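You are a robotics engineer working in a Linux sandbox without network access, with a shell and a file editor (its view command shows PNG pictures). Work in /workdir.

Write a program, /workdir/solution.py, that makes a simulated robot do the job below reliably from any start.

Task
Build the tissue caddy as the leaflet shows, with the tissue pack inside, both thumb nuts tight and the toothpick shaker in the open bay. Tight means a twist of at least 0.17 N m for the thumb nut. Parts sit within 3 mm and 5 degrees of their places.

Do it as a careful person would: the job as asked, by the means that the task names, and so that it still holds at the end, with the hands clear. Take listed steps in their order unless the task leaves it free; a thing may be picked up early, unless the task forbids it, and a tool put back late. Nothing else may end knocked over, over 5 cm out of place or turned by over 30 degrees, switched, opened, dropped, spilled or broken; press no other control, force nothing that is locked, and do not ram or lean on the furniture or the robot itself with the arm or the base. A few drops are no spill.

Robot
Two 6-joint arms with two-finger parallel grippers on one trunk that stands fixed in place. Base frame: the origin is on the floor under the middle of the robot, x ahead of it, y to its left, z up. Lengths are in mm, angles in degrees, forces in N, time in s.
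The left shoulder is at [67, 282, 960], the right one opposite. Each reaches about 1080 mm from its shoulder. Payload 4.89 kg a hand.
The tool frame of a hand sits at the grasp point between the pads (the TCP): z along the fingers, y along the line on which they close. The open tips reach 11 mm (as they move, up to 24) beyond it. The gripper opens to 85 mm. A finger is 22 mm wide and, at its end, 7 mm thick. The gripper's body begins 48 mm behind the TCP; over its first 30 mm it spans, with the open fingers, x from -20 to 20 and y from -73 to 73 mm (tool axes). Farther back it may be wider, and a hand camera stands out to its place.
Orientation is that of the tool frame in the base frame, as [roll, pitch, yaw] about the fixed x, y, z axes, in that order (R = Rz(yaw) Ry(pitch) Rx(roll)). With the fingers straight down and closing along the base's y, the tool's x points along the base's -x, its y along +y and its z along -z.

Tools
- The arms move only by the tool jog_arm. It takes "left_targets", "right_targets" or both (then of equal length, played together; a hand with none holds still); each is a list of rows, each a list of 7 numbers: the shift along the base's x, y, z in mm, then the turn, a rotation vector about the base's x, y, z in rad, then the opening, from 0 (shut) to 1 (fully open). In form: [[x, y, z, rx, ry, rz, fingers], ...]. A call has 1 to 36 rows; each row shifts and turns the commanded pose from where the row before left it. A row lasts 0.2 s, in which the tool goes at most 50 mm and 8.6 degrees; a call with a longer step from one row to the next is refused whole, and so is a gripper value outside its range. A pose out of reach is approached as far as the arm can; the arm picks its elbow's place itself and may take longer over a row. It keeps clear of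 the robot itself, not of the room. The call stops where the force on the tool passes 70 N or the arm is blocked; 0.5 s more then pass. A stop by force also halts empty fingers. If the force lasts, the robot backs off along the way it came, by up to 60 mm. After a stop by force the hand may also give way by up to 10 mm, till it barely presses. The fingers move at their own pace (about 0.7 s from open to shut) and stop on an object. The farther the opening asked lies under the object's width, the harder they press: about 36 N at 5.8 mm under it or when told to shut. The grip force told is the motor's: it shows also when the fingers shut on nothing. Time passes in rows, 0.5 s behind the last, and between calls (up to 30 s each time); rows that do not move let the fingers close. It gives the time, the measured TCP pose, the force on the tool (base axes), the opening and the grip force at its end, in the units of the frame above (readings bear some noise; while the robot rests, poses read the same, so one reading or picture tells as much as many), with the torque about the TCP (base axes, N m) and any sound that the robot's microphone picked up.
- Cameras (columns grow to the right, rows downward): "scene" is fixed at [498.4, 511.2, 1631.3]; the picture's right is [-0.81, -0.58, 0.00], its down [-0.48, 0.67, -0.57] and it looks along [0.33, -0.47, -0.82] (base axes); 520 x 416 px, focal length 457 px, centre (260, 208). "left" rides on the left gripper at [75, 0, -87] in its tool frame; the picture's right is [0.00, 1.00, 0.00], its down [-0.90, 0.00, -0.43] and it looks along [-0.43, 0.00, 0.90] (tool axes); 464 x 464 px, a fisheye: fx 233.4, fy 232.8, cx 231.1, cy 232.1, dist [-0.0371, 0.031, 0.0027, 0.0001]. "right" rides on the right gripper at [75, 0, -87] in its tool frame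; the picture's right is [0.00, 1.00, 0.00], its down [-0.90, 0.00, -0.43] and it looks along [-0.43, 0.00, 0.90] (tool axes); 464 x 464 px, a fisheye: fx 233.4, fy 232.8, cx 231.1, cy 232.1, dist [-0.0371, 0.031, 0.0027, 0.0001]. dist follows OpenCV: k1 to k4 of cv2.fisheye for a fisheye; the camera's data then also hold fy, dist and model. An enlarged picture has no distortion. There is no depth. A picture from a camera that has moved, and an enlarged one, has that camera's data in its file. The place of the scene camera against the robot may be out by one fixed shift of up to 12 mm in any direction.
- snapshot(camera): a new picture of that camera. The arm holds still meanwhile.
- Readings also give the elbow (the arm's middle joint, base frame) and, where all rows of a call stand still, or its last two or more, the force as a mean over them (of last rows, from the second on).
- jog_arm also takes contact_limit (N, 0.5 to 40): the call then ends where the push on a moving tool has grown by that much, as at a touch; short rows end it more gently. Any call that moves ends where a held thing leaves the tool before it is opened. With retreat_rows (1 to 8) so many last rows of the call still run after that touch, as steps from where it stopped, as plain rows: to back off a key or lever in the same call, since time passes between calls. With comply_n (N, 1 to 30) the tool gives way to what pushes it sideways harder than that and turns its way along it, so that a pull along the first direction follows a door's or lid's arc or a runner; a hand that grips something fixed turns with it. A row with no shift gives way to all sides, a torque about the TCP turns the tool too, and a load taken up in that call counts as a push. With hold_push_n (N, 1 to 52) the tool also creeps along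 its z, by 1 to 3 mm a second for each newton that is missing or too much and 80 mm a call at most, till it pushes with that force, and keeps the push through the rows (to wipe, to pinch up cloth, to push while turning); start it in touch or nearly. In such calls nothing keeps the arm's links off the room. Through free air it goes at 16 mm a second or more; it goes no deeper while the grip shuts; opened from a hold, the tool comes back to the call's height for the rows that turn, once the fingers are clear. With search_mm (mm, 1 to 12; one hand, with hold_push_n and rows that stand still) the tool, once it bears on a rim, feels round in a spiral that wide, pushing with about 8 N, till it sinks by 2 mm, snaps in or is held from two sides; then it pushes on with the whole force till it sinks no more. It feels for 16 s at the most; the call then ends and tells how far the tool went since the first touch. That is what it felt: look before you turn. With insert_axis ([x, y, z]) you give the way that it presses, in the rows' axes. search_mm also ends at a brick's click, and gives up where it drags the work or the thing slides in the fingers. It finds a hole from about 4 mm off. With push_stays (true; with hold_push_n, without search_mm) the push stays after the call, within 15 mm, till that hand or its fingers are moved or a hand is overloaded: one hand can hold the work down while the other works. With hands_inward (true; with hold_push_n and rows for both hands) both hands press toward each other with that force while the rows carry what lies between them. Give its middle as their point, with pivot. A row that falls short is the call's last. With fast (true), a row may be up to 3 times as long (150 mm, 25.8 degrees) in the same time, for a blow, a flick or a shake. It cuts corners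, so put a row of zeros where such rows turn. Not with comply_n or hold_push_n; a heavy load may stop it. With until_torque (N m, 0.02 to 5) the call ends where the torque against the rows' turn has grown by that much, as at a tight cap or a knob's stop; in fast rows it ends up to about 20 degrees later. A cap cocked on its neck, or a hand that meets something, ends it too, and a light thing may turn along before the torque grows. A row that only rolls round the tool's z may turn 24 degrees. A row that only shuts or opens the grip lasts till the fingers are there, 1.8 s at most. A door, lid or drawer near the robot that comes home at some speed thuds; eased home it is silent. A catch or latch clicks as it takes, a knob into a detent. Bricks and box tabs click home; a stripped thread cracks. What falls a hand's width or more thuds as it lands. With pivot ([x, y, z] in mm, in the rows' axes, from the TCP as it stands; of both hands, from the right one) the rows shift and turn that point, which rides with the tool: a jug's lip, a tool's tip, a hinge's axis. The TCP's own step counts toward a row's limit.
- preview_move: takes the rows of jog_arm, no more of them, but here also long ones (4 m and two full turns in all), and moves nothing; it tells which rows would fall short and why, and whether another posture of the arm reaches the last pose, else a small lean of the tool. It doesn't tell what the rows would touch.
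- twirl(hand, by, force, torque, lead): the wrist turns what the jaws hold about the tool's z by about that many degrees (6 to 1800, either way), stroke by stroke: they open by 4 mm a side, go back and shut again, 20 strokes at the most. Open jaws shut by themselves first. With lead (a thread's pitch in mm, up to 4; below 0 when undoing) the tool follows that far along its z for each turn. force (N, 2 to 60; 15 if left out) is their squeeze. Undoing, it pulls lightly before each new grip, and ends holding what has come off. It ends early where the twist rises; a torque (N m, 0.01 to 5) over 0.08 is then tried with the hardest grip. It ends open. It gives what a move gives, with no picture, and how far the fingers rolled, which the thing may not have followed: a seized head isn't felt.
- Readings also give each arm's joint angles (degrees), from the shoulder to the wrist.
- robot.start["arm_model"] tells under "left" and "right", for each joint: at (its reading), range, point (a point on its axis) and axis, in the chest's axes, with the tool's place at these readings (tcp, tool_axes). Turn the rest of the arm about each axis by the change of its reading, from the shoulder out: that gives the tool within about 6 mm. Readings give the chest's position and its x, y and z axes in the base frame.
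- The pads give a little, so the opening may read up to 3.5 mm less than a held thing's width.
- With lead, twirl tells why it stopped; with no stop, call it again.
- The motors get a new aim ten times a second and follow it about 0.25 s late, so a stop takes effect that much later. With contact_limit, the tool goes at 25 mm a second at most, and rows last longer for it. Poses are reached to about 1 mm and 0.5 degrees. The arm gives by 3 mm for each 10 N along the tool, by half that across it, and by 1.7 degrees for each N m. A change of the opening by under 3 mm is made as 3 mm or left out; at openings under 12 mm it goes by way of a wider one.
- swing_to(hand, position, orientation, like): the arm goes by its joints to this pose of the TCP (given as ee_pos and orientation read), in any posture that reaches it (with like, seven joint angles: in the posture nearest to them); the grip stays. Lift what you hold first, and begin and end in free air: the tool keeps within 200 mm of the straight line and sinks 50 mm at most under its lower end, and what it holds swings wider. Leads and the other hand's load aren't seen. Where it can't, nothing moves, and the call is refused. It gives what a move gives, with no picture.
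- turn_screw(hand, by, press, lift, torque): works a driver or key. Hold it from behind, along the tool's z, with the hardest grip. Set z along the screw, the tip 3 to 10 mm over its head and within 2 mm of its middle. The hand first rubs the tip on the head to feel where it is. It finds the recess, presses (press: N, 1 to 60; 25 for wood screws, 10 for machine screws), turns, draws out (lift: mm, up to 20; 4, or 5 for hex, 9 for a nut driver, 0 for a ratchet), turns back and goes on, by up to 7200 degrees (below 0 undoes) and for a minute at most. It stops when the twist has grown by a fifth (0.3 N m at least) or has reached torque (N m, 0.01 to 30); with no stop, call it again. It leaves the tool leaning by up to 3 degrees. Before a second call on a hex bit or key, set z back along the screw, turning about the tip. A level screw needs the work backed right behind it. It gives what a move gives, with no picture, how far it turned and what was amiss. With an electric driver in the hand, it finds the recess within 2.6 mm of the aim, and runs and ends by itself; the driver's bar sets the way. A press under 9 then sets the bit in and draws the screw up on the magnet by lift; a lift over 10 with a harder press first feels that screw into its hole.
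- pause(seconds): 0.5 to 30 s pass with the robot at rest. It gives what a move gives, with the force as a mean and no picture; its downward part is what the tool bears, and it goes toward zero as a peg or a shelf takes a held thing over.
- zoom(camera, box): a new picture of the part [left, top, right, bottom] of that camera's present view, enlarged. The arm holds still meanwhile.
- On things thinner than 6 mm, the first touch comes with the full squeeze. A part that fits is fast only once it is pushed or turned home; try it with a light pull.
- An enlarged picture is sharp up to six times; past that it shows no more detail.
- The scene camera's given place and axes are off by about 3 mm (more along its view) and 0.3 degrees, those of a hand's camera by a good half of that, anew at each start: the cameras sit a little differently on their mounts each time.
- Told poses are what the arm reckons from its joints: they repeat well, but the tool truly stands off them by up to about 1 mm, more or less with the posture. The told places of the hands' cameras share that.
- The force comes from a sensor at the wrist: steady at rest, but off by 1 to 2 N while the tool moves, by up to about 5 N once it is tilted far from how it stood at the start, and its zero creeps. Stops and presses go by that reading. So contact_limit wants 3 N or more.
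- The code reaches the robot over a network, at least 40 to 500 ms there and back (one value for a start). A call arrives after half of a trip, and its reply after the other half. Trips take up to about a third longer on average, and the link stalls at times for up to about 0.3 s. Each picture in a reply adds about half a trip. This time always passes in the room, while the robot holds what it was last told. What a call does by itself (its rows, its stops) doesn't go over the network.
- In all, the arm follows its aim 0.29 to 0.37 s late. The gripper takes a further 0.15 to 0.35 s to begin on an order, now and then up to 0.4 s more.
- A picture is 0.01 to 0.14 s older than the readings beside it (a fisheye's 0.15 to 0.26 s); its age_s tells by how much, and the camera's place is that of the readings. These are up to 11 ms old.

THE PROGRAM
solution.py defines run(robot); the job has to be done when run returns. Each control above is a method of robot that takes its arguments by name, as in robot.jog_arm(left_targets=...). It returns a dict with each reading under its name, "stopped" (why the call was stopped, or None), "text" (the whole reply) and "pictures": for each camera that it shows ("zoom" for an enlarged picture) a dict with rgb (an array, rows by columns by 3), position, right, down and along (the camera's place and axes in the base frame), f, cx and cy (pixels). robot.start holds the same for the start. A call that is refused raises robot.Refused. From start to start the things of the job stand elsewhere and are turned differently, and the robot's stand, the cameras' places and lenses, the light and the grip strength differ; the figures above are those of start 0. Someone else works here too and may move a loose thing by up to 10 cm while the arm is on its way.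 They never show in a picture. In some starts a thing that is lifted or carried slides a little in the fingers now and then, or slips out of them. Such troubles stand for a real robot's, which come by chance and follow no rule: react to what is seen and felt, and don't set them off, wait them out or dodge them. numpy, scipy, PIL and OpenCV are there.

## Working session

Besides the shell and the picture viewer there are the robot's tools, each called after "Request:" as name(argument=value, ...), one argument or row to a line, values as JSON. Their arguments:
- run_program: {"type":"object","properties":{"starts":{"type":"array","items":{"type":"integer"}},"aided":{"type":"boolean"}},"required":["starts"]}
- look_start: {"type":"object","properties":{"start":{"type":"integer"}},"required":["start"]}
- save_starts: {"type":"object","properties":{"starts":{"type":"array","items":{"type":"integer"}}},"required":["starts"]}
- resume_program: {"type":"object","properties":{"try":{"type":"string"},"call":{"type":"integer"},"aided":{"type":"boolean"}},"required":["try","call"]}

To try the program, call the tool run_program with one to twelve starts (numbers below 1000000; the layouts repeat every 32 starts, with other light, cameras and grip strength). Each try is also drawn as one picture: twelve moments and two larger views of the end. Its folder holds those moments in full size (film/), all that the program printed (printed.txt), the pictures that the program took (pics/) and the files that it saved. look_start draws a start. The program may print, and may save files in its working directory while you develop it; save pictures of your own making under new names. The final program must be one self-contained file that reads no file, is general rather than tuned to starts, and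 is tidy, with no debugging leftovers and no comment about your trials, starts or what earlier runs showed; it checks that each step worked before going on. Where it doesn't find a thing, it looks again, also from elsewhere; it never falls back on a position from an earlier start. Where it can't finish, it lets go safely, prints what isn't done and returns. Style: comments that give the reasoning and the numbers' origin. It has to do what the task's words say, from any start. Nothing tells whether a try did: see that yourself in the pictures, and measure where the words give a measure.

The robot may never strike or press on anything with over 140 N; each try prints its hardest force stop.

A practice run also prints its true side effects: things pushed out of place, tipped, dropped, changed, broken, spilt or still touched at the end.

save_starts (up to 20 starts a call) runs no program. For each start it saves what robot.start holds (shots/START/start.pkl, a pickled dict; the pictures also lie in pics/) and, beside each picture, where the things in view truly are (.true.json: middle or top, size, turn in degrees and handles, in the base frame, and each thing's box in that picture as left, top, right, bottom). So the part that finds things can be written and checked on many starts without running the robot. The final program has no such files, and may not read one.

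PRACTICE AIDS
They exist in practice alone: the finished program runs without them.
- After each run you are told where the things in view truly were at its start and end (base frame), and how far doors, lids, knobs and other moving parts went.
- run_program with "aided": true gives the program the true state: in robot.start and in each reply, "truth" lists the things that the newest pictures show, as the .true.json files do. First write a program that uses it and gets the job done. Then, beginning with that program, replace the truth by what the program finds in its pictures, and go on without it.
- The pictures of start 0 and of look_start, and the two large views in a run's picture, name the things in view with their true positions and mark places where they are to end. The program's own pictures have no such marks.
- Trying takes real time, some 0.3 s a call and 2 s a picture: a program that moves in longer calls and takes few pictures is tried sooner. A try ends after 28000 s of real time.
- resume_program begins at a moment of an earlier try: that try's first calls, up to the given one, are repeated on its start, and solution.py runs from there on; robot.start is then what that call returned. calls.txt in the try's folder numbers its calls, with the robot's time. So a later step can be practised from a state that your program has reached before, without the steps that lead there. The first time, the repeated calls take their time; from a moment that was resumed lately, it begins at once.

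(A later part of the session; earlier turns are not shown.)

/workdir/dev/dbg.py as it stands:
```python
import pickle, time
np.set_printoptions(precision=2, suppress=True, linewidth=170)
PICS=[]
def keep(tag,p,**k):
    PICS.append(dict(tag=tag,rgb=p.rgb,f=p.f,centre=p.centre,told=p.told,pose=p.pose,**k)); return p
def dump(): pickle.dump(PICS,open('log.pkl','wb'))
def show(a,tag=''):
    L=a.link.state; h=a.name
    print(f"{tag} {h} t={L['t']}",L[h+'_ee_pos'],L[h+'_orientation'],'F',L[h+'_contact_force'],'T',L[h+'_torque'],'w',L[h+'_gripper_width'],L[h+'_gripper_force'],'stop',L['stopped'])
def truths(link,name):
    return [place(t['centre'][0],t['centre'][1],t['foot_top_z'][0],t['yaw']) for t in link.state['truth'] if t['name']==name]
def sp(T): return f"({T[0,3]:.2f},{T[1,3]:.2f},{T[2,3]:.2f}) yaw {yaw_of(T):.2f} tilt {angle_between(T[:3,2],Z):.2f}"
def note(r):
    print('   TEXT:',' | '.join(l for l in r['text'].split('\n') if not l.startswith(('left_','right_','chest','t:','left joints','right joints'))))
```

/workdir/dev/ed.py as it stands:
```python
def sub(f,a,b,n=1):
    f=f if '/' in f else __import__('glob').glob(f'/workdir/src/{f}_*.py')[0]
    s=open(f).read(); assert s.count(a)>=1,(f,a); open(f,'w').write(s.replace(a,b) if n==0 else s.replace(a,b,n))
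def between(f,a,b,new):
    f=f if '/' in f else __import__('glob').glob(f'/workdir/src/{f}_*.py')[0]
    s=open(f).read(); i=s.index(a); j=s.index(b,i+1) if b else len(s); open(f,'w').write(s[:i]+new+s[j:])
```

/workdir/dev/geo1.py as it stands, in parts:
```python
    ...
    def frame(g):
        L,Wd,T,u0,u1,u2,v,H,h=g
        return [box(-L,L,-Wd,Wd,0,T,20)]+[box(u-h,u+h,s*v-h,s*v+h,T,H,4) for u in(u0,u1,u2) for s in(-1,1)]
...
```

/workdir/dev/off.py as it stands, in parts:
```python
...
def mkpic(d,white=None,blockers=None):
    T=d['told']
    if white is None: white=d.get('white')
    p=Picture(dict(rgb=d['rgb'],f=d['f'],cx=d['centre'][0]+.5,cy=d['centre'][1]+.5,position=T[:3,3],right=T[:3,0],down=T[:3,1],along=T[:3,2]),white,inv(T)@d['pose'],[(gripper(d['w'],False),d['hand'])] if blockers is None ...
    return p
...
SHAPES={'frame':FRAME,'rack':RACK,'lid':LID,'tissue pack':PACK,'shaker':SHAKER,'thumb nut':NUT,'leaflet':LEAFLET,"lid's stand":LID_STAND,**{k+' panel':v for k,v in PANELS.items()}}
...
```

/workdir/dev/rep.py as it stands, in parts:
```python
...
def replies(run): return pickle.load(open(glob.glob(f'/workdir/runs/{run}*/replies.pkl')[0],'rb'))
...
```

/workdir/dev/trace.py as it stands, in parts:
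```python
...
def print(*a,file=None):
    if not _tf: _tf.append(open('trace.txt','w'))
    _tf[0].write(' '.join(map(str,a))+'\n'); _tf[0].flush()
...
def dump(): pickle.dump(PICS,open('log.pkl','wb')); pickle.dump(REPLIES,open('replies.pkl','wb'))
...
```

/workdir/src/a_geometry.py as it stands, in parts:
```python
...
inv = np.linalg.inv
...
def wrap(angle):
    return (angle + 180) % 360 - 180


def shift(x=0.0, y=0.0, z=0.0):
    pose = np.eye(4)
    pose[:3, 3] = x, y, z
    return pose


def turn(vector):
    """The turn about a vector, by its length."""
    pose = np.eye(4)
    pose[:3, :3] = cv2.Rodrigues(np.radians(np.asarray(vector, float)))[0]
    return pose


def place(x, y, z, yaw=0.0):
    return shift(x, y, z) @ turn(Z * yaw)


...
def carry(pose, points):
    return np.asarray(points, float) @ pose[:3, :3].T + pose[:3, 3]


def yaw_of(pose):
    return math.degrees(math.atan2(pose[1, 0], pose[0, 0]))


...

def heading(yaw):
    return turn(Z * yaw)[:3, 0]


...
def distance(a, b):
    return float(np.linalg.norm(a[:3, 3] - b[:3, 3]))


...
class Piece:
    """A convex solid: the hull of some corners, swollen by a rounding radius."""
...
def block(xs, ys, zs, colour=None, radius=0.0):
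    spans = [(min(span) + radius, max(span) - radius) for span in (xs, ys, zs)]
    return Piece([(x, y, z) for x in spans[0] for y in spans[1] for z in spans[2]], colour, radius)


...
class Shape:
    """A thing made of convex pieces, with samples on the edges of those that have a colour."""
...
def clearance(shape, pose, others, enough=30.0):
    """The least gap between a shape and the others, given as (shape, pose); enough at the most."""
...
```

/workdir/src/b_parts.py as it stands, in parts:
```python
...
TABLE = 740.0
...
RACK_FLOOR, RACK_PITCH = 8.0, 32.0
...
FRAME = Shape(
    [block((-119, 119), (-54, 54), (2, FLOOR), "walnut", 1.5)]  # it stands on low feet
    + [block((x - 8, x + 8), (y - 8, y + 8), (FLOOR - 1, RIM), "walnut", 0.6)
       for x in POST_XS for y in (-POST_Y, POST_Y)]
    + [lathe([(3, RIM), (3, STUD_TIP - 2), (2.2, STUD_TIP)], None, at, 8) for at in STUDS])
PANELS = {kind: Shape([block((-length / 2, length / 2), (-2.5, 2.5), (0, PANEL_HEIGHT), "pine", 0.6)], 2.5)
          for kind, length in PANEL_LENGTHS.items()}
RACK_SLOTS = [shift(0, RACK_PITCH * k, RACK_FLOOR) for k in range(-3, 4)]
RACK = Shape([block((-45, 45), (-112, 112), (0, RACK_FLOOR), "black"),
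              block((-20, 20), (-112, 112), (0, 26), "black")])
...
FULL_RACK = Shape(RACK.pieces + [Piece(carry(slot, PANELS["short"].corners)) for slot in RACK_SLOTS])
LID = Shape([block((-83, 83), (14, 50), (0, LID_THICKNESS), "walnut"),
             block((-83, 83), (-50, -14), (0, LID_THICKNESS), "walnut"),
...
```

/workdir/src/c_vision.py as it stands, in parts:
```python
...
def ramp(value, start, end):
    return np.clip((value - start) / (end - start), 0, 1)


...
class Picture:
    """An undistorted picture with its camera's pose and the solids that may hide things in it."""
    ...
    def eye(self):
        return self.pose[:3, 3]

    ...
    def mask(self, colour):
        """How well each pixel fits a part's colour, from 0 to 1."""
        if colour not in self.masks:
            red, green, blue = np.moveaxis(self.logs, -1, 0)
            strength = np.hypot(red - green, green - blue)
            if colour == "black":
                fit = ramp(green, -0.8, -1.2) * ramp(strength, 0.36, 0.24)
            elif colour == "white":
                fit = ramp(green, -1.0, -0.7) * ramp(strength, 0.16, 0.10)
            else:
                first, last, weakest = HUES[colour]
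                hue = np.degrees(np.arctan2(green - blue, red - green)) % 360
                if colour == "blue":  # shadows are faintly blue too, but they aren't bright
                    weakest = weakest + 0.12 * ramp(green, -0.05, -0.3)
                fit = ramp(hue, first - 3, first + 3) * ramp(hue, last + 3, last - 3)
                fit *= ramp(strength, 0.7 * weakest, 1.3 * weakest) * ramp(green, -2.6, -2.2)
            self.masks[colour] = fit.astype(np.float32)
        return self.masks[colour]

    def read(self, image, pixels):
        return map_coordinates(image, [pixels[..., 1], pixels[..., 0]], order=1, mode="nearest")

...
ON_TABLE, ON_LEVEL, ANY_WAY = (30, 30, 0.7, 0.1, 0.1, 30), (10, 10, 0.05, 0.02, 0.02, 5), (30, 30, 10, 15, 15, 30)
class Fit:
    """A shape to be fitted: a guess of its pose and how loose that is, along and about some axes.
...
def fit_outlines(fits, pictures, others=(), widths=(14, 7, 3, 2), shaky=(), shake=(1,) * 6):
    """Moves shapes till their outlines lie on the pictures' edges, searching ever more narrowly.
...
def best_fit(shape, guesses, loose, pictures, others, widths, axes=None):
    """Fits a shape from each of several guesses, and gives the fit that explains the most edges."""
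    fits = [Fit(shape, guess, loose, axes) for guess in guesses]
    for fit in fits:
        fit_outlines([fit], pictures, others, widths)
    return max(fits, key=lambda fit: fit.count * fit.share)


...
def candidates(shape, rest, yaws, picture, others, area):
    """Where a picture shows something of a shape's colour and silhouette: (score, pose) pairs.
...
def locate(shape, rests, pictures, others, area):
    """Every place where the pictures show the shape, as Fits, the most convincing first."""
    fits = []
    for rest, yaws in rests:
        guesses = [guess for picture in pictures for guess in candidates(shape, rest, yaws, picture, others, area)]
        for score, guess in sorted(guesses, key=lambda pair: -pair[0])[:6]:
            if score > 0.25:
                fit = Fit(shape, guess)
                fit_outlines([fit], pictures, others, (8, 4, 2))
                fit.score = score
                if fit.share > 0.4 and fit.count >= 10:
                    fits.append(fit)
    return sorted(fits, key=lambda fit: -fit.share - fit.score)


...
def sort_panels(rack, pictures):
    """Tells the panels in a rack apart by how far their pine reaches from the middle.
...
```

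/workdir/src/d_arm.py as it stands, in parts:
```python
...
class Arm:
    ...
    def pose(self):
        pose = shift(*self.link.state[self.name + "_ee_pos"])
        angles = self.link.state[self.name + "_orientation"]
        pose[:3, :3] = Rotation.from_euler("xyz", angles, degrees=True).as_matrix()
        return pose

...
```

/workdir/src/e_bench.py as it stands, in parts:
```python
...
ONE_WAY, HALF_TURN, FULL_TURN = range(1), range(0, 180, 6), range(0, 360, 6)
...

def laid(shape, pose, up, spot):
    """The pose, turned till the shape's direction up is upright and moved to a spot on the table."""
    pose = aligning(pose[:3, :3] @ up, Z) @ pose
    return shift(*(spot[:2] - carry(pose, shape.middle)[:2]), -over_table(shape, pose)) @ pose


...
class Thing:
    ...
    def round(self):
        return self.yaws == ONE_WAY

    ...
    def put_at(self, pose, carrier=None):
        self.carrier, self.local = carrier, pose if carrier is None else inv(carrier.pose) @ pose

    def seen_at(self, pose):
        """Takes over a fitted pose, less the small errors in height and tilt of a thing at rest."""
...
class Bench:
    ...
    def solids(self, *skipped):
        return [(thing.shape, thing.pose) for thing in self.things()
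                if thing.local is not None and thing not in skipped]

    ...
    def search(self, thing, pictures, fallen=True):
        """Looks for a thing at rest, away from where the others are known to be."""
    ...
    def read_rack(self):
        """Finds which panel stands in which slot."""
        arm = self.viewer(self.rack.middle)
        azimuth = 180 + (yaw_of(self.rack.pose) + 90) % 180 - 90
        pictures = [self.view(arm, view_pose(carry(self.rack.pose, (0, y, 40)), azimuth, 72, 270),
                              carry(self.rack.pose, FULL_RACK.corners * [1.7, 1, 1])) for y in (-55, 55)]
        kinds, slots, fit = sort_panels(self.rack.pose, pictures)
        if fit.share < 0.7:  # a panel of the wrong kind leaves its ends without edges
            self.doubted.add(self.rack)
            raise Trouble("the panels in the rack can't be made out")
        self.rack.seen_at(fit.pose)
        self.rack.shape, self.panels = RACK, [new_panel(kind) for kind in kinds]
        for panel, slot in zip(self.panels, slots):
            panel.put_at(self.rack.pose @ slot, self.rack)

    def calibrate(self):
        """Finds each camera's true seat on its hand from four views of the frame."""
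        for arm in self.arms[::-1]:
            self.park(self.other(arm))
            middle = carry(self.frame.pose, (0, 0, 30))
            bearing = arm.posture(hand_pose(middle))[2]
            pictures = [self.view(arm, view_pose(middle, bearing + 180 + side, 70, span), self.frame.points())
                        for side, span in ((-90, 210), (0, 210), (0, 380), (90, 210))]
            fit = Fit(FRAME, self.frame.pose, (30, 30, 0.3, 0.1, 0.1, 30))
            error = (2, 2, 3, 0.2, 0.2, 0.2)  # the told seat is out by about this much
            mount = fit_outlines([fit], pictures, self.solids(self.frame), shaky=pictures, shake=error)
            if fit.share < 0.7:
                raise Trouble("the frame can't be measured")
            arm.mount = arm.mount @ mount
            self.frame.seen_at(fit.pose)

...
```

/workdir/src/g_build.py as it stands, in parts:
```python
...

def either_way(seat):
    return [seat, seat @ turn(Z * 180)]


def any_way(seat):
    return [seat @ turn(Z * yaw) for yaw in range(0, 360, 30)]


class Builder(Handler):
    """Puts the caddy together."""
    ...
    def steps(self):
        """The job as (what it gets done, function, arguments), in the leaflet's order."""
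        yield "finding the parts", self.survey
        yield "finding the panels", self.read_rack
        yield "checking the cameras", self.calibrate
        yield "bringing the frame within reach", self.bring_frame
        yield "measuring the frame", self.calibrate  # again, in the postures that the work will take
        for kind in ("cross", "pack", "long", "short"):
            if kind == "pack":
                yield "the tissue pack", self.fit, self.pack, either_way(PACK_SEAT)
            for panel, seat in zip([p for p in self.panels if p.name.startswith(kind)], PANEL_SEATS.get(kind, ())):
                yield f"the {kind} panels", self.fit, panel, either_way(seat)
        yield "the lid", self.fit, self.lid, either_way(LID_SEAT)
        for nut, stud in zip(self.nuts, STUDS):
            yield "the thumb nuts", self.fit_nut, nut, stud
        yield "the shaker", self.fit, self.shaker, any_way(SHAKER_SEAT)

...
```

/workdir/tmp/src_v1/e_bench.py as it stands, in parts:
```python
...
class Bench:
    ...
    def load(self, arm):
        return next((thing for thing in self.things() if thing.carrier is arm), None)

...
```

View /workdir/tmp/a.png

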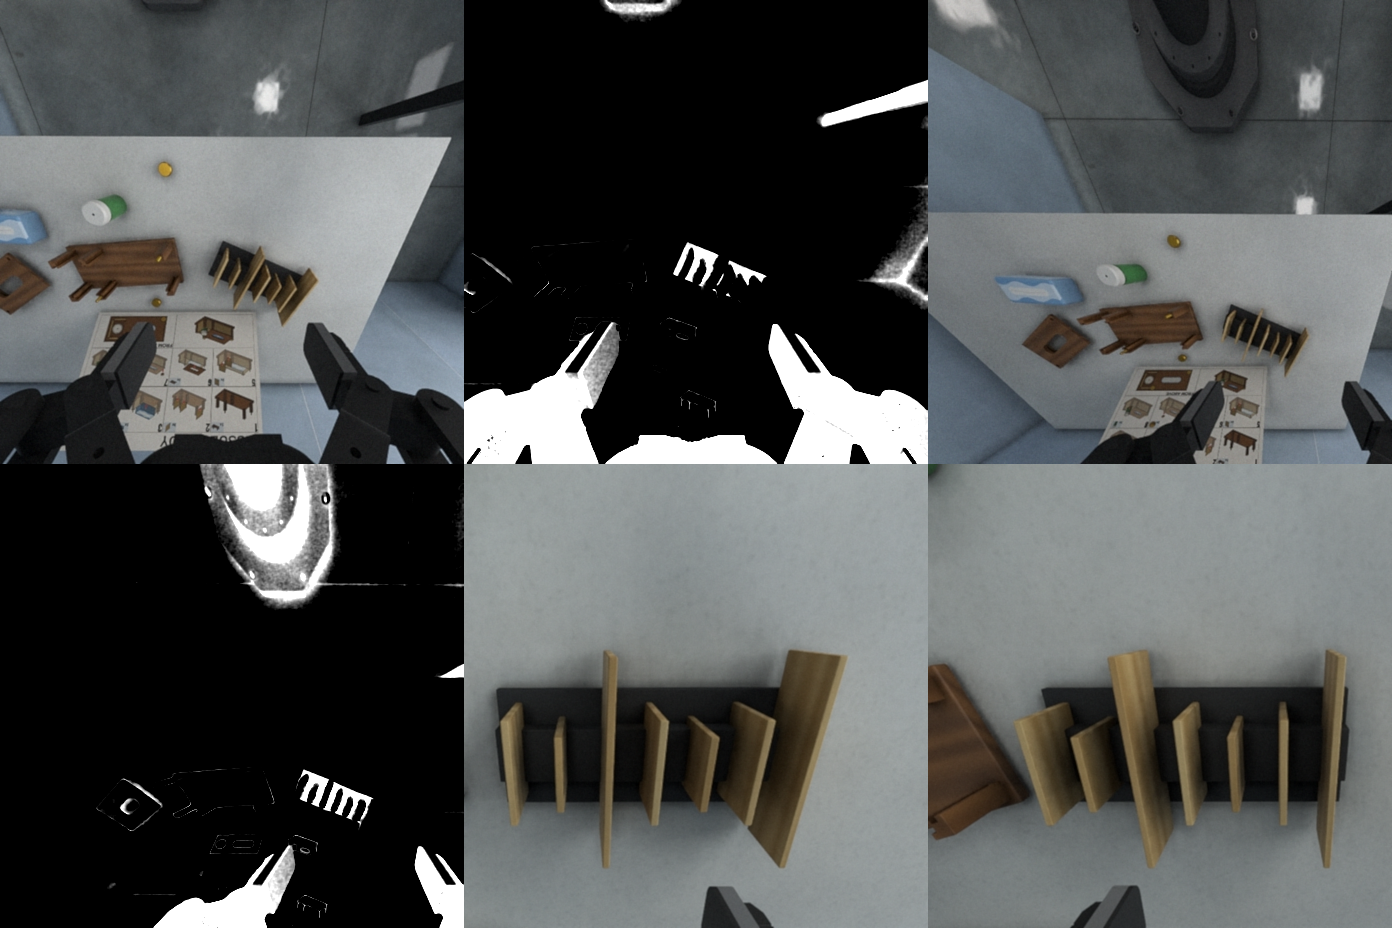

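```bash
cd /workdir; cat > tmp/sv.py <<'E'
exec(open('/workdir/dev/off.py').read())
from multiprocessing import Pool
np.set_printoptions(suppress=True,precision=2,linewidth=200)
_m=Picture.mask
def mask(self,c):
    if c=='rack': return np.maximum(_m(self,'black'),_m(self,'pine'))
    return _m(self,c)
Picture.mask=mask
def rk(kind): return Shape([Piece(p.corners,'rack') for p in RACK.pieces]+[Piece(carry(s,PANELS[kind].corners),'rack') for s in RACK_SLOTS])
VAR={'rack':[FULL_RACK,rk('short'),rk('cross')]}
YAW={'frame':FULL_TURN,'lid':HALF_TURN,'rack':range(-90,90,6),'tissue pack':HALF_TURN,'shaker':ONE_WAY,'thumb nut':ONE_WAY}
def one(d):
    L=pickle.load(open(d+'/log.pkl','rb'))
    th=next((l['things'] for l in L if any('panel' in n for n,_ in l['things'])),None)
    if th is None: return []
    P=[mkpic(L[0]),mkpic(L[1])]; known=[]; out=[]
    for name in ('frame','lid','rack','leaflet','tissue pack','shaker','thumb nut'):
        Ts=[T for n,T in th if n==name]
        if name!='leaflet':
          for v,shape in enumerate(VAR.get(name,[SHAPES[name]])):
            rest=shift(z=TABLE+(12 if name=='lid' else 0))
            G=[g for p in P for g in candidates(shape,rest,YAW[name],p,known,((596,1120),(-570,570)))]
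            rows=[]
            for sc,g in sorted(G,key=lambda p:-p[0])[:6]:
                if sc>0.2:
                    f=Fit(shape,g); fit_outlines([f],P,known,(8,4,2))
                    k=int(np.argmin([distance(f.pose,T) for T in Ts])); T=Ts[k]
                    dy=abs((yaw_of(f.pose)-yaw_of(T)+90)%180-90) if name!='frame' else abs(wrap(yaw_of(f.pose)-yaw_of(T)))
                    ok=distance(f.pose,T)<(35 if name=='rack' else 12) and (len(YAW[name])==1 or dy<8)
                    rows.append((ok,k,sc,f.share,f.count,clearance(shape,f.pose,known)))
            out.append((d[-12:],name,v,len(Ts),rows))
        known+=[(FULL_RACK if name=='rack' else SHAPES[name],T) for T in Ts]
    return out
D=[d for b in sys.argv[1:] for d in sorted(glob.glob(f'/workdir/runs/{b}_start*'))]
with Pool(2) as p: R=sum(p.map(one,D),[])
pickle.dump(R,open('/workdir/tmp/sv.pkl','wb'))
E
cat > tmp/sv2.py <<'E'
import pickle,numpy as np,collections
np.set_printoptions(suppress=True,precision=2,linewidth=200)
R=pickle.load(open('/workdir/tmp/sv.pkl','rb')); G=collections.defaultdict(list); F=collections.defaultdict(list)
for d,name,v,n,rows in R:
    for k in range(n):
        t=[r for r in rows if r[0] and r[1]==k]
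        G[name,v].append((*max(t,key=lambda r:r[2]+r[3])[2:5],d) if t else (0,0,0,d))
    F[name,v]+=[(*r[2:5],d) for r in rows if not r[0] and r[5]>-6]
for k in G:
    f=lambda L:' '.join(f'{a:.2f}/{b:.2f}/{c}' for a,b,c,d in L)
    print(k,'pass',np.mean([a>.25 and b>.4 and c>=10 for a,b,c,d in G[k]]).round(2))
    print('  true low ',f(sorted(G[k],key=lambda r:r[0]+r[1])[:8])); print('  low share',f(sorted(G[k],key=lambda r:r[1])[:8])); print('  false top',f(sorted(F[k],key=lambda r:-r[0]-r[1])[:8]))
E
time python3 tmp/sv.py 025 029 031 032; python3 tmp/sv2.py
```

```text
('frame', 0) pass 1.0
  true low  0.90/0.60/313 0.93/0.57/297 0.91/0.68/356 0.89/0.73/354 0.90/0.74/385 0.91/0.78/400 0.89/0.81/421 0.90/0.79/407
  low share 0.93/0.57/297 0.90/0.60/313 0.91/0.68/356 0.89/0.73/354 0.90/0.74/385 0.93/0.77/394 0.91/0.78/400 0.90/0.79/407
  false top 0.86/0.86/448 0.86/0.86/449 0.85/0.86/448 0.88/0.83/433 0.88/0.83/430 0.88/0.83/422 0.84/0.86/449 0.87/0.83/435
('lid', 0) pass 1.0
  true low  0.88/0.56/251 0.82/0.72/292 0.86/0.70/281 0.89/0.67/287 0.85/0.72/280 0.86/0.72/294 0.84/0.75/279 0.85/0.75/272
  low share 0.88/0.56/251 0.89/0.67/287 0.86/0.70/281 0.82/0.72/292 0.86/0.72/294 0.85/0.72/280 0.88/0.73/272 0.84/0.75/279
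  false top 0.65/0.48/262 0.63/0.43/236 0.62/0.43/232 0.57/0.45/248 0.64/0.38/205 0.45/0.57/198 0.64/0.36/198 0.59/0.41/224
('rack', 0) pass 0.94
  true low  0.44/0.33/85 0.48/0.29/77 0.48/0.30/80 0.68/0.41/86 0.68/0.41/86 0.63/0.47/117 0.68/0.42/89 0.65/0.46/137
  low share 0.48/0.29/77 0.48/0.30/80 0.44/0.33/85 0.68/0.41/86 0.68/0.41/86 0.68/0.42/89 0.69/0.45/122 0.68/0.46/134
  false top 0.55/0.49/99 0.52/0.51/106 0.56/0.46/127 0.53/0.49/99 0.57/0.42/120 0.53/0.46/137 0.55/0.43/110 0.54/0.43/109
('rack', 1) pass 0.98
  true low  0.68/0.40/149 0.68/0.43/163 0.72/0.45/172 0.75/0.45/194 0.72/0.51/194 0.67/0.58/212 0.78/0.48/170 0.71/0.56/218
  low share 0.68/0.40/149 0.68/0.43/163 0.72/0.45/172 0.75/0.45/194 0.78/0.48/170 0.72/0.51/194 0.78/0.51/175 0.77/0.52/235
  false top 0.55/0.37/151 0.69/0.18/76 0.66/0.20/84 0.50/0.35/142 0.65/0.18/76 0.55/0.28/114 0.61/0.21/84 0.61/0.18/76
('rack', 2) pass 0.98
  true low  0.69/0.41/181 0.73/0.40/163 0.69/0.45/198 0.67/0.58/241 0.75/0.51/232 0.79/0.49/198 0.73/0.57/229 0.77/0.55/256
  low share 0.73/0.40/163 0.69/0.41/181 0.69/0.45/198 0.79/0.49/198 0.75/0.51/232 0.77/0.55/256 0.78/0.55/218 0.81/0.56/198
  false top 0.73/0.29/120 0.74/0.26/108 0.74/0.25/103 0.48/0.37/164 0.60/0.19/79 0.49/0.30/137 0.52/0.26/119 0.60/0.16/66
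('tissue pack', 0) pass 0.96
  true low  0.00/0.00/0 0.00/0.00/0 0.35/0.75/102 0.48/0.62/95 0.34/0.80/101 0.38/0.77/103 0.38/0.79/103 0.52/0.68/135
  low share 0.00/0.00/0 0.00/0.00/0 0.48/0.62/95 0.52/0.68/135 0.53/0.73/102 0.35/0.75/102 0.52/0.77/142 0.38/0.77/103
  false top 0.65/0.54/40 0.58/0.49/35 0.47/0.43/36 0.57/0.33/31 0.46/0.42/31 0.63/0.24/19 0.63/0.23/18 0.60/0.26/20
('shaker', 0) pass 0.85
  true low  0.00/0.00/0 0.00/0.00/0 0.00/0.00/0 0.00/0.00/0 0.00/0.00/0 0.00/0.00/0 0.94/0.38/54 0.92/0.41/58
  low share 0.00/0.00/0 0.00/0.00/0 0.00/0.00/0 0.00/0.00/0 0.00/0.00/0 0.00/0.00/0 0.94/0.38/54 0.92/0.41/58
  false top 
('thumb nut', 0) pass 1.0
  true low  0.48/0.62/40 0.48/0.62/38 0.59/0.61/39 0.48/0.73/45 0.45/0.77/50 0.63/0.59/41 0.45/0.77/48 0.59/0.67/43
  low share 0.72/0.57/39 0.75/0.58/42 0.63/0.59/41 0.59/0.61/39 0.48/0.62/40 0.48/0.62/38 0.81/0.63/46 0.76/0.63/46
  false top 
real	1m39.944s
user	3m2.818s
sys	0m2.519s
```

```bash
cd /workdir; cat > tmp/sv3.py <<'E'
import pickle,numpy as np
R=pickle.load(open('/workdir/tmp/sv.pkl','rb')); M=[]
for d,name,v,n,rows in R:
    t=[r[2]+r[3] for r in rows if r[0]]; f=[r[2]+r[3] for r in rows if not r[0] and r[5]>-6]
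    if name=='frame': M.append(round(max(t)-max(f or [0]),2))
    if name=='tissue pack' and (f or not t): print(d,name,[tuple(np.round(r[:6],2).tolist()) for r in rows])
    if name=='shaker' and not t: print(d,name,rows)
print(sorted(M)[:12])
E
python3 tmp/sv3.py
```

```text
/025_start65 tissue pack [(0.0, 0.0, 0.57, 0.33, 31.0, 30.0), (1.0, 0.0, 0.49, 0.88, 133.0, 30.0), (1.0, 0.0, 0.46, 0.88, 133.0, 30.0)]
/025_start66 tissue pack [(1.0, 0.0, 0.53, 0.99, 99.0, 10.98), (0.0, 0.0, 0.49, 0.25, 25.0, 30.0)]
/025_start66 shaker []
/025_start67 tissue pack [(1.0, 0.0, 0.45, 0.78, 103.0, 30.0), (0.0, 0.0, 0.42, 0.24, 24.0, 30.0), (0.0, 0.0, 0.36, 0.13, 21.0, 30.0)]
/025_start68 tissue pack [(0.0, 0.0, 0.63, 0.24, 19.0, 30.0), (1.0, 0.0, 0.5, 0.99, 99.0, 30.0), (0.0, 0.0, 0.48, 0.28, 23.0, 30.0), (0.0, 0.0, 0.46, 0.42, 31.0, 30.0)]
/025_start69 tissue pack [(0.0, 0.0, 0.45, 0.38, 34.0, 30.0), (1.0, 0.0, 0.45, 0.97, 97.0, 30.0)]
/025_start70 tissue pack [(1.0, 0.0, 0.56, 0.83, 166.0, 30.0), (1.0, 0.0, 0.49, 0.83, 166.0, 30.0), (0.0, 0.0, 0.48, 0.16, 12.0, 30.0)]
/025_start70 shaker []
/025_start71 tissue pack [(1.0, 0.0, 0.52, 0.81, 95.0, 30.0), (0.0, 0.0, 0.41, 0.35, 35.0, 30.0)]
/025_start72 tissue pack [(0.0, 0.0, 0.6, 0.22, 18.0, 30.0), (1.0, 0.0, 0.59, 0.8, 95.0, 24.54), (0.0, 0.0, 0.31, 0.18, 13.0, 30.0), (0.0, 0.0, 0.23, 0.07, 7.0, 30.0)]
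/025_start73 tissue pack [(1.0, 0.0, 0.42, 0.89, 122.0, 30.0), (0.0, 0.0, 0.26, 0.03, 5.0, 30.0)]
/025_start74 tissue pack [(1.0, 0.0, 0.47, 0.99, 99.0, 30.0), (0.0, 0.0, 0.46, 0.04, 3.0, 30.0)]
/025_start75 tissue pack [(1.0, 0.0, 0.37, 0.85, 106.0, 30.0), (0.0, 0.0, 0.23, 0.22, 32.0, 30.0)]
029_start104 tissue pack [(0.0, 0.0, 0.63, 0.23, 18.0, 30.0), (1.0, 0.0, 0.63, 0.97, 111.0, 24.67), (0.0, 0.0, 0.28, 0.03, 2.0, 30.0)]
029_start105 tissue pack [(1.0, 0.0, 0.35, 0.75, 102.0, 30.0), (0.0, 0.0, 0.22, 0.15, 23.0, 5.74)]
029_start106 tissue pack [(1.0, 0.0, 0.5, 0.99, 99.0, 30.0), (0.0, 0.0, 0.45, 0.38, 33.0, 30.0)]
029_start108 tissue pack [(1.0, 0.0, 0.48, 0.94, 94.0, 16.12), (0.0, 0.0, 0.39, 0.41, 41.0, 30.0)]
029_start109 tissue pack [(1.0, 0.0, 0.49, 0.85, 140.0, 30.0), (1.0, 0.0, 0.47, 0.85, 140.0, 30.0), (0.0, 0.0, 0.41, 0.3, 29.0, 30.0)]
029_start111 tissue pack [(1.0, 0.0, 0.53, 0.73, 102.0, 30.0), (0.0, 0.0, 0.41, 0.24, 37.0, 30.0)]
/029_start76 tissue pack [(0.0, 0.0, 0.43, 0.38, 37.0, 30.0), (0.0, 0.0, 0.43, 0.23, 23.0, 30.0)]
/029_start77 tissue pack [(1.0, 0.0, 0.51, 0.78, 129.0, 30.0), (1.0, 0.0, 0.47, 0.78, 129.0, 30.0), (0.0, 0.0, 0.37, 0.36, 32.0, 30.0)]
/029_start78 tissue pack [(1.0, 0.0, 0.35, 0.98, 115.0, 30.0), (0.0, 0.0, 0.2, 0.01, 1.0, 30.0)]
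/029_start79 tissue pack [(1.0, 0.0, 0.57, 0.84, 115.0, 30.0), (0.0, 0.0, 0.4, 0.24, 37.0, 30.0)]
031_start129 tissue pack [(1.0, 0.0, 0.5, 0.8, 120.0, 30.0), (0.0, 0.0, 0.5, 0.17, 16.0, 30.0), (0.0, 0.0, 0.45, 0.21, 33.0, 30.0)]
031_start130 tissue pack [(1.0, 0.0, 0.52, 0.99, 99.0, 11.54), (0.0, 0.0, 0.46, 0.11, 10.0, 30.0)]
031_start130 shaker []
031_start131 tissue pack [(1.0, 0.0, 0.47, 0.81, 108.0, 30.0), (0.0, 0.0, 0.43, 0.3, 29.0, 30.0), (0.0, 0.0, 0.36, 0.15, 21.0, 29.06)]
031_start132 tissue pack [(0.0, 0.0, 0.65, 0.54, 40.0, 30.0), (0.0, 0.0, 0.6, 0.26, 20.0, 30.0), (1.0, 0.0, 0.47, 0.98, 98.0, 30.0)]
031_start133 tissue pack [(0.0, 0.0, 0.43, 0.32, 30.0, 30.0), (1.0, 0.0, 0.38, 0.98, 98.0, 30.0)]
031_start134 tissue pack [(1.0, 0.0, 0.52, 0.68, 135.0, 30.0), (1.0, 0.0, 0.48, 0.68, 136.0, 30.0), (0.0, 0.0, 0.47, 0.43, 36.0, 30.0)]
031_start134 shaker []
031_start135 tissue pack [(1.0, 0.0, 0.61, 0.84, 101.0, 30.0), (0.0, 0.0, 0.43, 0.37, 33.0, 30.0)]
031_start136 tissue pack [(1.0, 0.0, 0.6, 0.94, 110.0, 24.13), (0.0, 0.0, 0.53, 0.25, 17.0, 30.0), (0.0, 0.0, 0.25, 0.01, 1.0, 30.0)]
031_start137 tissue pack [(1.0, 0.0, 0.34, 0.95, 130.0, 30.0), (0.0, 0.0, 0.26, 0.03, 6.0, 30.0)]
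031_start138 tissue pack [(1.0, 0.0, 0.49, 0.99, 99.0, 30.0), (0.0, 0.0, 0.38, 0.39, 37.0, 30.0)]
031_start141 tissue pack [(1.0, 0.0, 0.46, 0.85, 143.0, 30.0), (1.0, 0.0, 0.46, 0.85, 143.0, 30.0), (0.0, 0.0, 0.4, 0.11, 11.0, 30.0)]
032_start137 tissue pack [(1.0, 0.0, 0.35, 0.95, 130.0, 30.0), (0.0, 0.0, 0.26, 0.02, 4.0, 30.0)]
032_start161 tissue pack [(0.0, 0.0, 0.58, 0.25, 24.0, 30.0), (1.0, 0.0, 0.48, 0.62, 95.0, 30.0), (0.0, 0.0, 0.46, 0.12, 20.0, 4.75)]
032_start162 tissue pack [(1.0, 0.0, 0.55, 0.92, 92.0, 11.06), (0.0, 0.0, 0.38, 0.39, 39.0, 30.0)]
032_start162 shaker []
032_start163 tissue pack [(0.0, 0.0, 0.49, 0.05, 4.0, 30.0), (1.0, 0.0, 0.38, 0.77, 103.0, 30.0), (0.0, 0.0, 0.37, 0.2, 30.0, 30.0)]
032_start164 tissue pack [(0.0, 0.0, 0.58, 0.49, 35.0, 30.0), (0.0, 0.0, 0.57, 0.26, 21.0, 30.0), (1.0, 0.0, 0.53, 0.93, 93.0, 30.0)]
032_start165 tissue pack [(0.0, 0.0, 0.44, 0.33, 29.0, 30.0), (1.0, 0.0, 0.4, 0.99, 99.0, 30.0)]
032_start166 tissue pack [(1.0, 0.0, 0.55, 0.79, 158.0, 30.0), (0.0, 0.0, 0.44, 0.13, 13.0, 30.0), (1.0, 0.0, 0.42, 0.78, 156.0, 30.0)]
032_start166 shaker []
032_start171 tissue pack [(1.0, 0.0, 0.38, 0.79, 103.0, 30.0), (0.0, 0.0, 0.24, 0.15, 22.0, 30.0)]
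032_start172 tissue pack [(0.0, 0.0, 0.43, 0.26, 26.0, 30.0), (0.0, 0.0, 0.42, 0.31, 31.0, 30.0)]
032_start175 tissue pack [(1.0, 0.0, 0.5, 0.85, 116.0, 30.0), (0.0, 0.0, 0.37, 0.15, 24.0, 30.0)]
[0.01, 0.11, 0.11, 0.12, 0.12, 0.13, 0.13, 0.13, 0.14, 0.14, 0.14, 0.14]
```

```bash
cd /workdir; grep -h "locate walnut2[0-9]* p\[[1-9]" runs/0{25,29,30,31,32}_start*/trace.txt | cut -c1-140 | head -20; grep -h "locate black" runs/0{25,29,30,31,32}_start*/trace.txt | grep -v "p\[0, 1\]" | grep -v "\[\]" | cut -c1-140 | head; grep -l "find_again rack" runs/*/trace.txt; ls tmp/*.py | tr '\n' ' '
```

```text
      locate walnut273 p[21, 22] ['861,-127,740,-108 s0.90 0.89', '861,-127,740,-108 s0.78 0.89', '861,-127,740,72 s0.86 0.78']
      locate walnut273 p[21, 22] ['751,-104,740,-112 s0.87 0.94', '751,-104,740,-112 s0.86 0.94', '751,-104,740,68 s0.84 0.86']
      locate black251 p[2, 3] ['914,278,740,-25 s0.35 0.58']
      locate black251 p[2, 3] ['909,277,740,-24 s0.39 0.59', '909,277,740,-24 s0.26 0.58']
      locate black273 p[27, 28] ['860,258,740,30 s0.70 0.60', '860,258,740,30 s0.51 0.60', '875,233,740,30 s0.58 0.48']
      locate black251 p[36, 37] ['907,273,740,-24 s0.37 0.42']
runs/031_start137/trace.txt
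tmp/e.py tmp/p2.py tmp/p3.py tmp/q.py tmp/sv.py tmp/sv2.py tmp/sv3.py tmp/t.py tmp/z.py 
```

```bash
cd /workdir; cat > tmp/e.py <<'E'
import sys; sys.path.insert(0,'/workdir/dev')
from ed import *
between('b','RACK = Shape(','LID = Shape(','''RACK = Shape([block((-45, 45), (-112, 112), (0, RACK_FLOOR), "rack"), block((-20, 20), (-112, 112), (0, 26), "rack")])
# Whichever panel stands in a slot, it takes up at least as much room as a short one does.
FULL_RACK = Shape(RACK.pieces + [Piece(carry(slot, PANELS["short"].corners), "rack") for slot in RACK_SLOTS])
''')
sub('c','''            if colour == "black":
                fit = ramp(green, -0.8, -1.2) * ramp(strength, 0.36, 0.24)''','''            if colour == "rack":  # it is black, but its panels hide much of that
                fit = np.maximum(ramp(green, -0.8, -1.2) * ramp(strength, 0.36, 0.24), self.mask("pine"))''')
sub('c','''                if fit.share > 0.4 and fit.count >= 10:''','''                if fit.share > (0.3 if score > 0.65 else 0.4) and fit.count >= 10:  # a clear silhouette counts, too''')
sub('e','''        self.rack.seen_at(fit.pose)
''','''        self.rack.put_at(place(*fit.pose[:2, 3], TABLE, yaw_of(fit.pose)))  # two views from above tell heights poorly
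''')
sub('e','''            fit = Fit(FRAME, self.frame.pose, (30, 30, 0.3, 0.1, 0.1, 30))
''','''            # From afar the frame looks much the same from either end; here its middle posts tell.
            guess = best_fit(FRAME, either_way(self.frame.pose), ON_TABLE, pictures, self.solids(self.frame), (14, 5))
            fit = Fit(FRAME, self.frame.pose @ turn(Z * 180 * (guess.pose[:3, 0] @ self.frame.pose[:3, 0] < 0)),
                      (30, 30, 0.3, 0.1, 0.1, 30))
''')
sub('g','''def either_way(seat):
    return [seat, seat @ turn(Z * 180)]


def any_way(seat):
    return [seat @ turn(Z * yaw) for yaw in range(0, 360, 30)]


''','')
sub('a','''def heading(yaw):''','''def either_way(pose):
    return [pose, pose @ turn(Z * 180)]


def any_way(pose):
    return [pose @ turn(Z * yaw) for yaw in range(0, 360, 30)]


def heading(yaw):''')
sub('g','''        yield "finding the panels", self.read_rack
        yield "checking the cameras", self.calibrate
''','''        yield "checking the cameras", self.calibrate
        yield "finding the panels", self.read_rack
''')
E
python3 tmp/e.py; cat > tmp/rk.py <<'E'
exec(open('/workdir/dev/off.py').read())
import re
from multiprocessing import Pool
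np.set_printoptions(suppress=True,precision=2,linewidth=200)
def one(d):
    L=pickle.load(open(d+'/log.pkl','rb')); R=pickle.load(open(d+'/replies.pkl','rb')); tr=open(d+'/trace.txt').read()
    i,j=map(int,re.search(r'read_rack \n(?:.*!!.*\n)*.*? p\[(\d+), (\d+)\]',tr).groups())
    P=[mkpic(L[i]),mkpic(L[j])]; th=dict(L[i]['things'])
    arm=L[i]['arm']; cal=next(l for l in L[j+9:] if l['arm']==arm); 
    for p in P: p.pose=p.told@inv(cal['told'])@cal['pose']
    T=[t for l in (L[i],L[j]) for t in l['truth'] if 'panel' in t['name'] and 'stand' not in t['name']]
    out=[]
    for off in (np.eye(4),shift(6,20)@turn(Z*3),shift(-6,-20)@turn(Z*-3)):
        kinds,slots,fit=sort_panels(th['rack']@off,P); pose=place(*fit.pose[:2,3],TABLE,yaw_of(fit.pose)); e=[]
        for k,s in zip(kinds,slots):
            c=carry(pose@s,(0,0,30.75)); e.append(min(np.linalg.norm(c-t['centre']) for t in T if t['name'].startswith(k)))
        out+=[fit.share,max(e),fit.pose[2,3]-TABLE]
    # frame orientation from the first calibration pictures
    ids=list(map(int,re.search(r'fit walnut27\d p\[(\d+, \d+, \d+, \d+)\]',tr)[1].split(', ')))
    P=[mkpic(L[k]) for k in ids]; th=L[ids[0]]['things']; F=dict(th)['frame']; o=[(SHAPES[n],T) for n,T in th if n!='frame']
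    v=[best_fit(FRAME,[g],ON_TABLE,P,o,(14,5)) for g in either_way(F)]; v=[f.count*f.share for f in v]
    return d[-12:],np.array(out),round(v[1]/v[0],2)
D=[d for b in sys.argv[1:] for d in sorted(glob.glob(f'/workdir/runs/{b}_start*'))]
with Pool(2) as p: R=p.map(one,D)
A=np.array([r[1] for r in R]); print(A.min(0),A.max(0),sorted(r[2] for r in R)[-6:])
for r in R:
    if r[1][::3].min()<.85 or r[1][1::3].max()>3.5: print(*r)
E
time python3 tmp/rk.py 025 029 031 032
```

```text
[ 0.9   0.58 -3.86  0.9   0.6  -3.84  0.9   0.59 -3.8 ] [0.99 4.54 2.8  0.99 4.54 2.78 0.99 4.54 2.78] [0.81, 0.81, 0.81, 0.82, 0.82, 0.83]
/025_start67 [ 0.94  4.54 -1.87  0.94  4.54 -1.9   0.94  4.54 -1.9 ] 0.81
real	0m51.822s
user	1m15.323s
sys	0m3.714s
```

```bash
cd /workdir; cat > tmp/e.py <<'E'
import sys; sys.path.insert(0,'/workdir/dev')
from ed import *
sub('e','''        self.rack.put_at(place(*fit.pose[:2, 3], TABLE, yaw_of(fit.pose)))  # two views from above tell heights poorly
''','''        self.rack.put_at(on_table(fit.pose))  # two views from above tell heights poorly
''')
sub('e','''            fit = Fit(FRAME, self.frame.pose @ turn(Z * 180 * (guess.pose[:3, 0] @ self.frame.pose[:3, 0] < 0)),
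                      (30, 30, 0.3, 0.1, 0.1, 30))
''','''            fit = Fit(FRAME, on_table(guess.pose), (30, 30, 0.3, 0.1, 0.1, 30))
''')
sub('e','''def laid(shape, pose, up, spot):''','''def on_table(pose):
    return place(*pose[:2, 3], TABLE, yaw_of(pose))


def laid(shape, pose, up, spot):''')
E
python3 tmp/e.py; grep -B22 -A8 "isn't seen in its place" runs/032_start137/trace.txt | cut -c1-190;  grep -B8 -A5 "isn't seen in its place" runs/032_start164/trace.txt | cut -c1-190
```

```text
  [233 497s] lower left 37.5 -> 31.3 left [726.4, -39.2, 841.0] [179.9, 0.2, -120.3] F [0.0, -0.1, 1.7] T [-0.03, 0.03, -0.02] w 0.0 13.3
  [235 500s] opening 19.0 left [725.7, -39.0, 861.1] [179.9, 0.3, -120.3] F [-0.2, -0.5, -0.1] T [0.05, -0.03, -0.02] w 18.8 0.0
      best pine152 p[63] 0.89 n96 d [-0.07  0.04  0.   -0.    0.    0.09]
   MISFIT long panel [-0.    0.08  0.09]
[237 502s] fit short panel 
[237 502s] stand_up short panel
   grasp short panel   14.0   left [891.82 201.15 808.7 ] (30.11569134578103, array([-0., -0.,  0.])) goal (847.97,13.28,756.00) yaw 59.64 tilt 0.00
      best pine78 p[64] 0.97 n89 d [-0.97  1.89  0.3   0.03  0.01  0.04]
  [242 511s] opening -2.0 left [890.4, 202.5, 808.8] [-179.8, -0.1, -149.6] F [0.3, -1.1, 0.7] T [0.13, 0.05, -0.03] w 4.8 20.1
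      best pine78 p[65] 0.86 n66 d [-0.4   0.15  0.   -0.   -0.    0.22]
      !! truth short panel [849.  13. 881.] yaw 59.0 tilt 1 off [ 0.56 -0.26 -6.75] -0
      best pine78 p[67, 66] 0.86 n110 d [ 0.24  0.05  5.73 -0.    0.28  0.04]
      fit walnut273 p[67, 66] 0.92 n193 d [ 0.    0.21 -0.25  0.01  0.01  0.09] [ 0.91 -0.03 -1.66  0.01  0.04  0.01]
      fit pine78 p[67, 66] 0.88 n112 d [-1.13  0.04 -5.33 -0.    0.5   0.03] 
   in hand [-1.14  0.63 66.91  0.01  0.39  0.03] frame (775.56,-31.00,740.00) yaw 59.72 tilt 0.00
   [254 533s] settled [ 0.03  0.06  0.4   0.01 -0.01 -0.25]
  [255 539s] lower left 32.0 -> 32.3 left [847.9, 11.9, 877.2] [180.0, 0.4, -120.0] F [-0.6, -0.4, 1.0] T [0.03, -0.07, -0.02] w 4.8 20.4
    [256 544s] jog_arm >> stopped in row 21 (left hand): TOUCH
  [256 544s] lower left 61.7 -> 53.7 left [847.8, 11.8, 823.5] [180.0, 0.4, -120.0] F [-0.4, -0.4, 1.0] T [0.03, -0.07, -0.03] w 4.8 20.4
      best walnut273 p[68] 0.93 n94 d [-0.12 -0.14  0.    0.    0.   -0.02]
  [258 546s] opening 14.0 left [847.8, 11.8, 823.6] [180.0, 0.4, -120.0] F [-0.3, -0.4, 0.3] T [0.04, -0.03, -0.03] w 13.9 0.1
      best pine78 p[69] 0.44 n16 d [ 0.04 -0.03  0.   -0.    0.    0.01]
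trying again: the short panel isn't seen in its place
[261 548s] recover 
[262 550s] find_again frame
      best walnut273 p[70, 71] 0.83 n237 d [ 0.7  -0.96  0.13  0.01  0.01 -0.15]
      best walnut273 p[70, 71] 0.11 n43 d [-39.84 -13.45   0.03  -0.    -0.   -12.87]
   found (776.26,-31.96,740.00) yaw 59.57 tilt 0.00
[267 562s] find_again short panel
      best pine78 p[72, 73] 0.97 n34 d [-1.13  0.41 -0.01  0.   -0.    0.02]
      best pine78 p[72, 73] 0.00 n0 d [ 0.  0.  0.  0. -0. -0.]
   in hand [-0.39 -0.6  41.23  0.08 -0.3   0.  ] frame (719.51,-21.68,740.00) yaw -83.93 tilt 0.00
   [209 518s] settled [ 0.57 -0.25  0.13  0.18 -0.1   0.07]
  [210 524s] lower right 32.0 -> 32.4 right [716.3, 7.6, 851.7] [-179.9, -0.1, -84.0] F [0.6, -0.2, -0.8] T [0.02, 0.09, 0.03] w 56.0 18.9
    [211 529s] jog_arm >> stopped in row 21 (right hand): TOUCH
  [211 529s] lower right 61.6 -> 54.8 right [715.9, 7.4, 796.9] [180.0, -0.1, -84.0] F [0.2, -0.3, 1.0] T [0.04, 0.05, 0.05] w 56.0 18.9
      best walnut273 p[63] 0.94 n111 d [ 0.37 -0.49  0.01 -0.    0.   -0.09]
  [213 532s] opening 66.0 right [715.8, 7.4, 796.9] [180.0, -0.1, -84.0] F [0.0, -0.2, 0.4] T [0.0, 0.01, 0.05] w 65.9 0.1
      best blue131 p[64] 0.36 n36 d [ 0.23  0.57 -0.01  0.    0.    0.04]
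trying again: the tissue pack isn't seen in its place
[216 535s] recover 
[217 538s] find_again frame
      best walnut273 p[65, 66] 0.84 n348 d [ 0.16  0.22  0.29  0.   -0.01 -0.15]
      best walnut273 p[65, 66] 0.02 n10 d [15.68  9.07 -0.01  0.    0.   -0.41]
   found (719.66,-21.47,740.00) yaw -84.08 tilt 0.00
```

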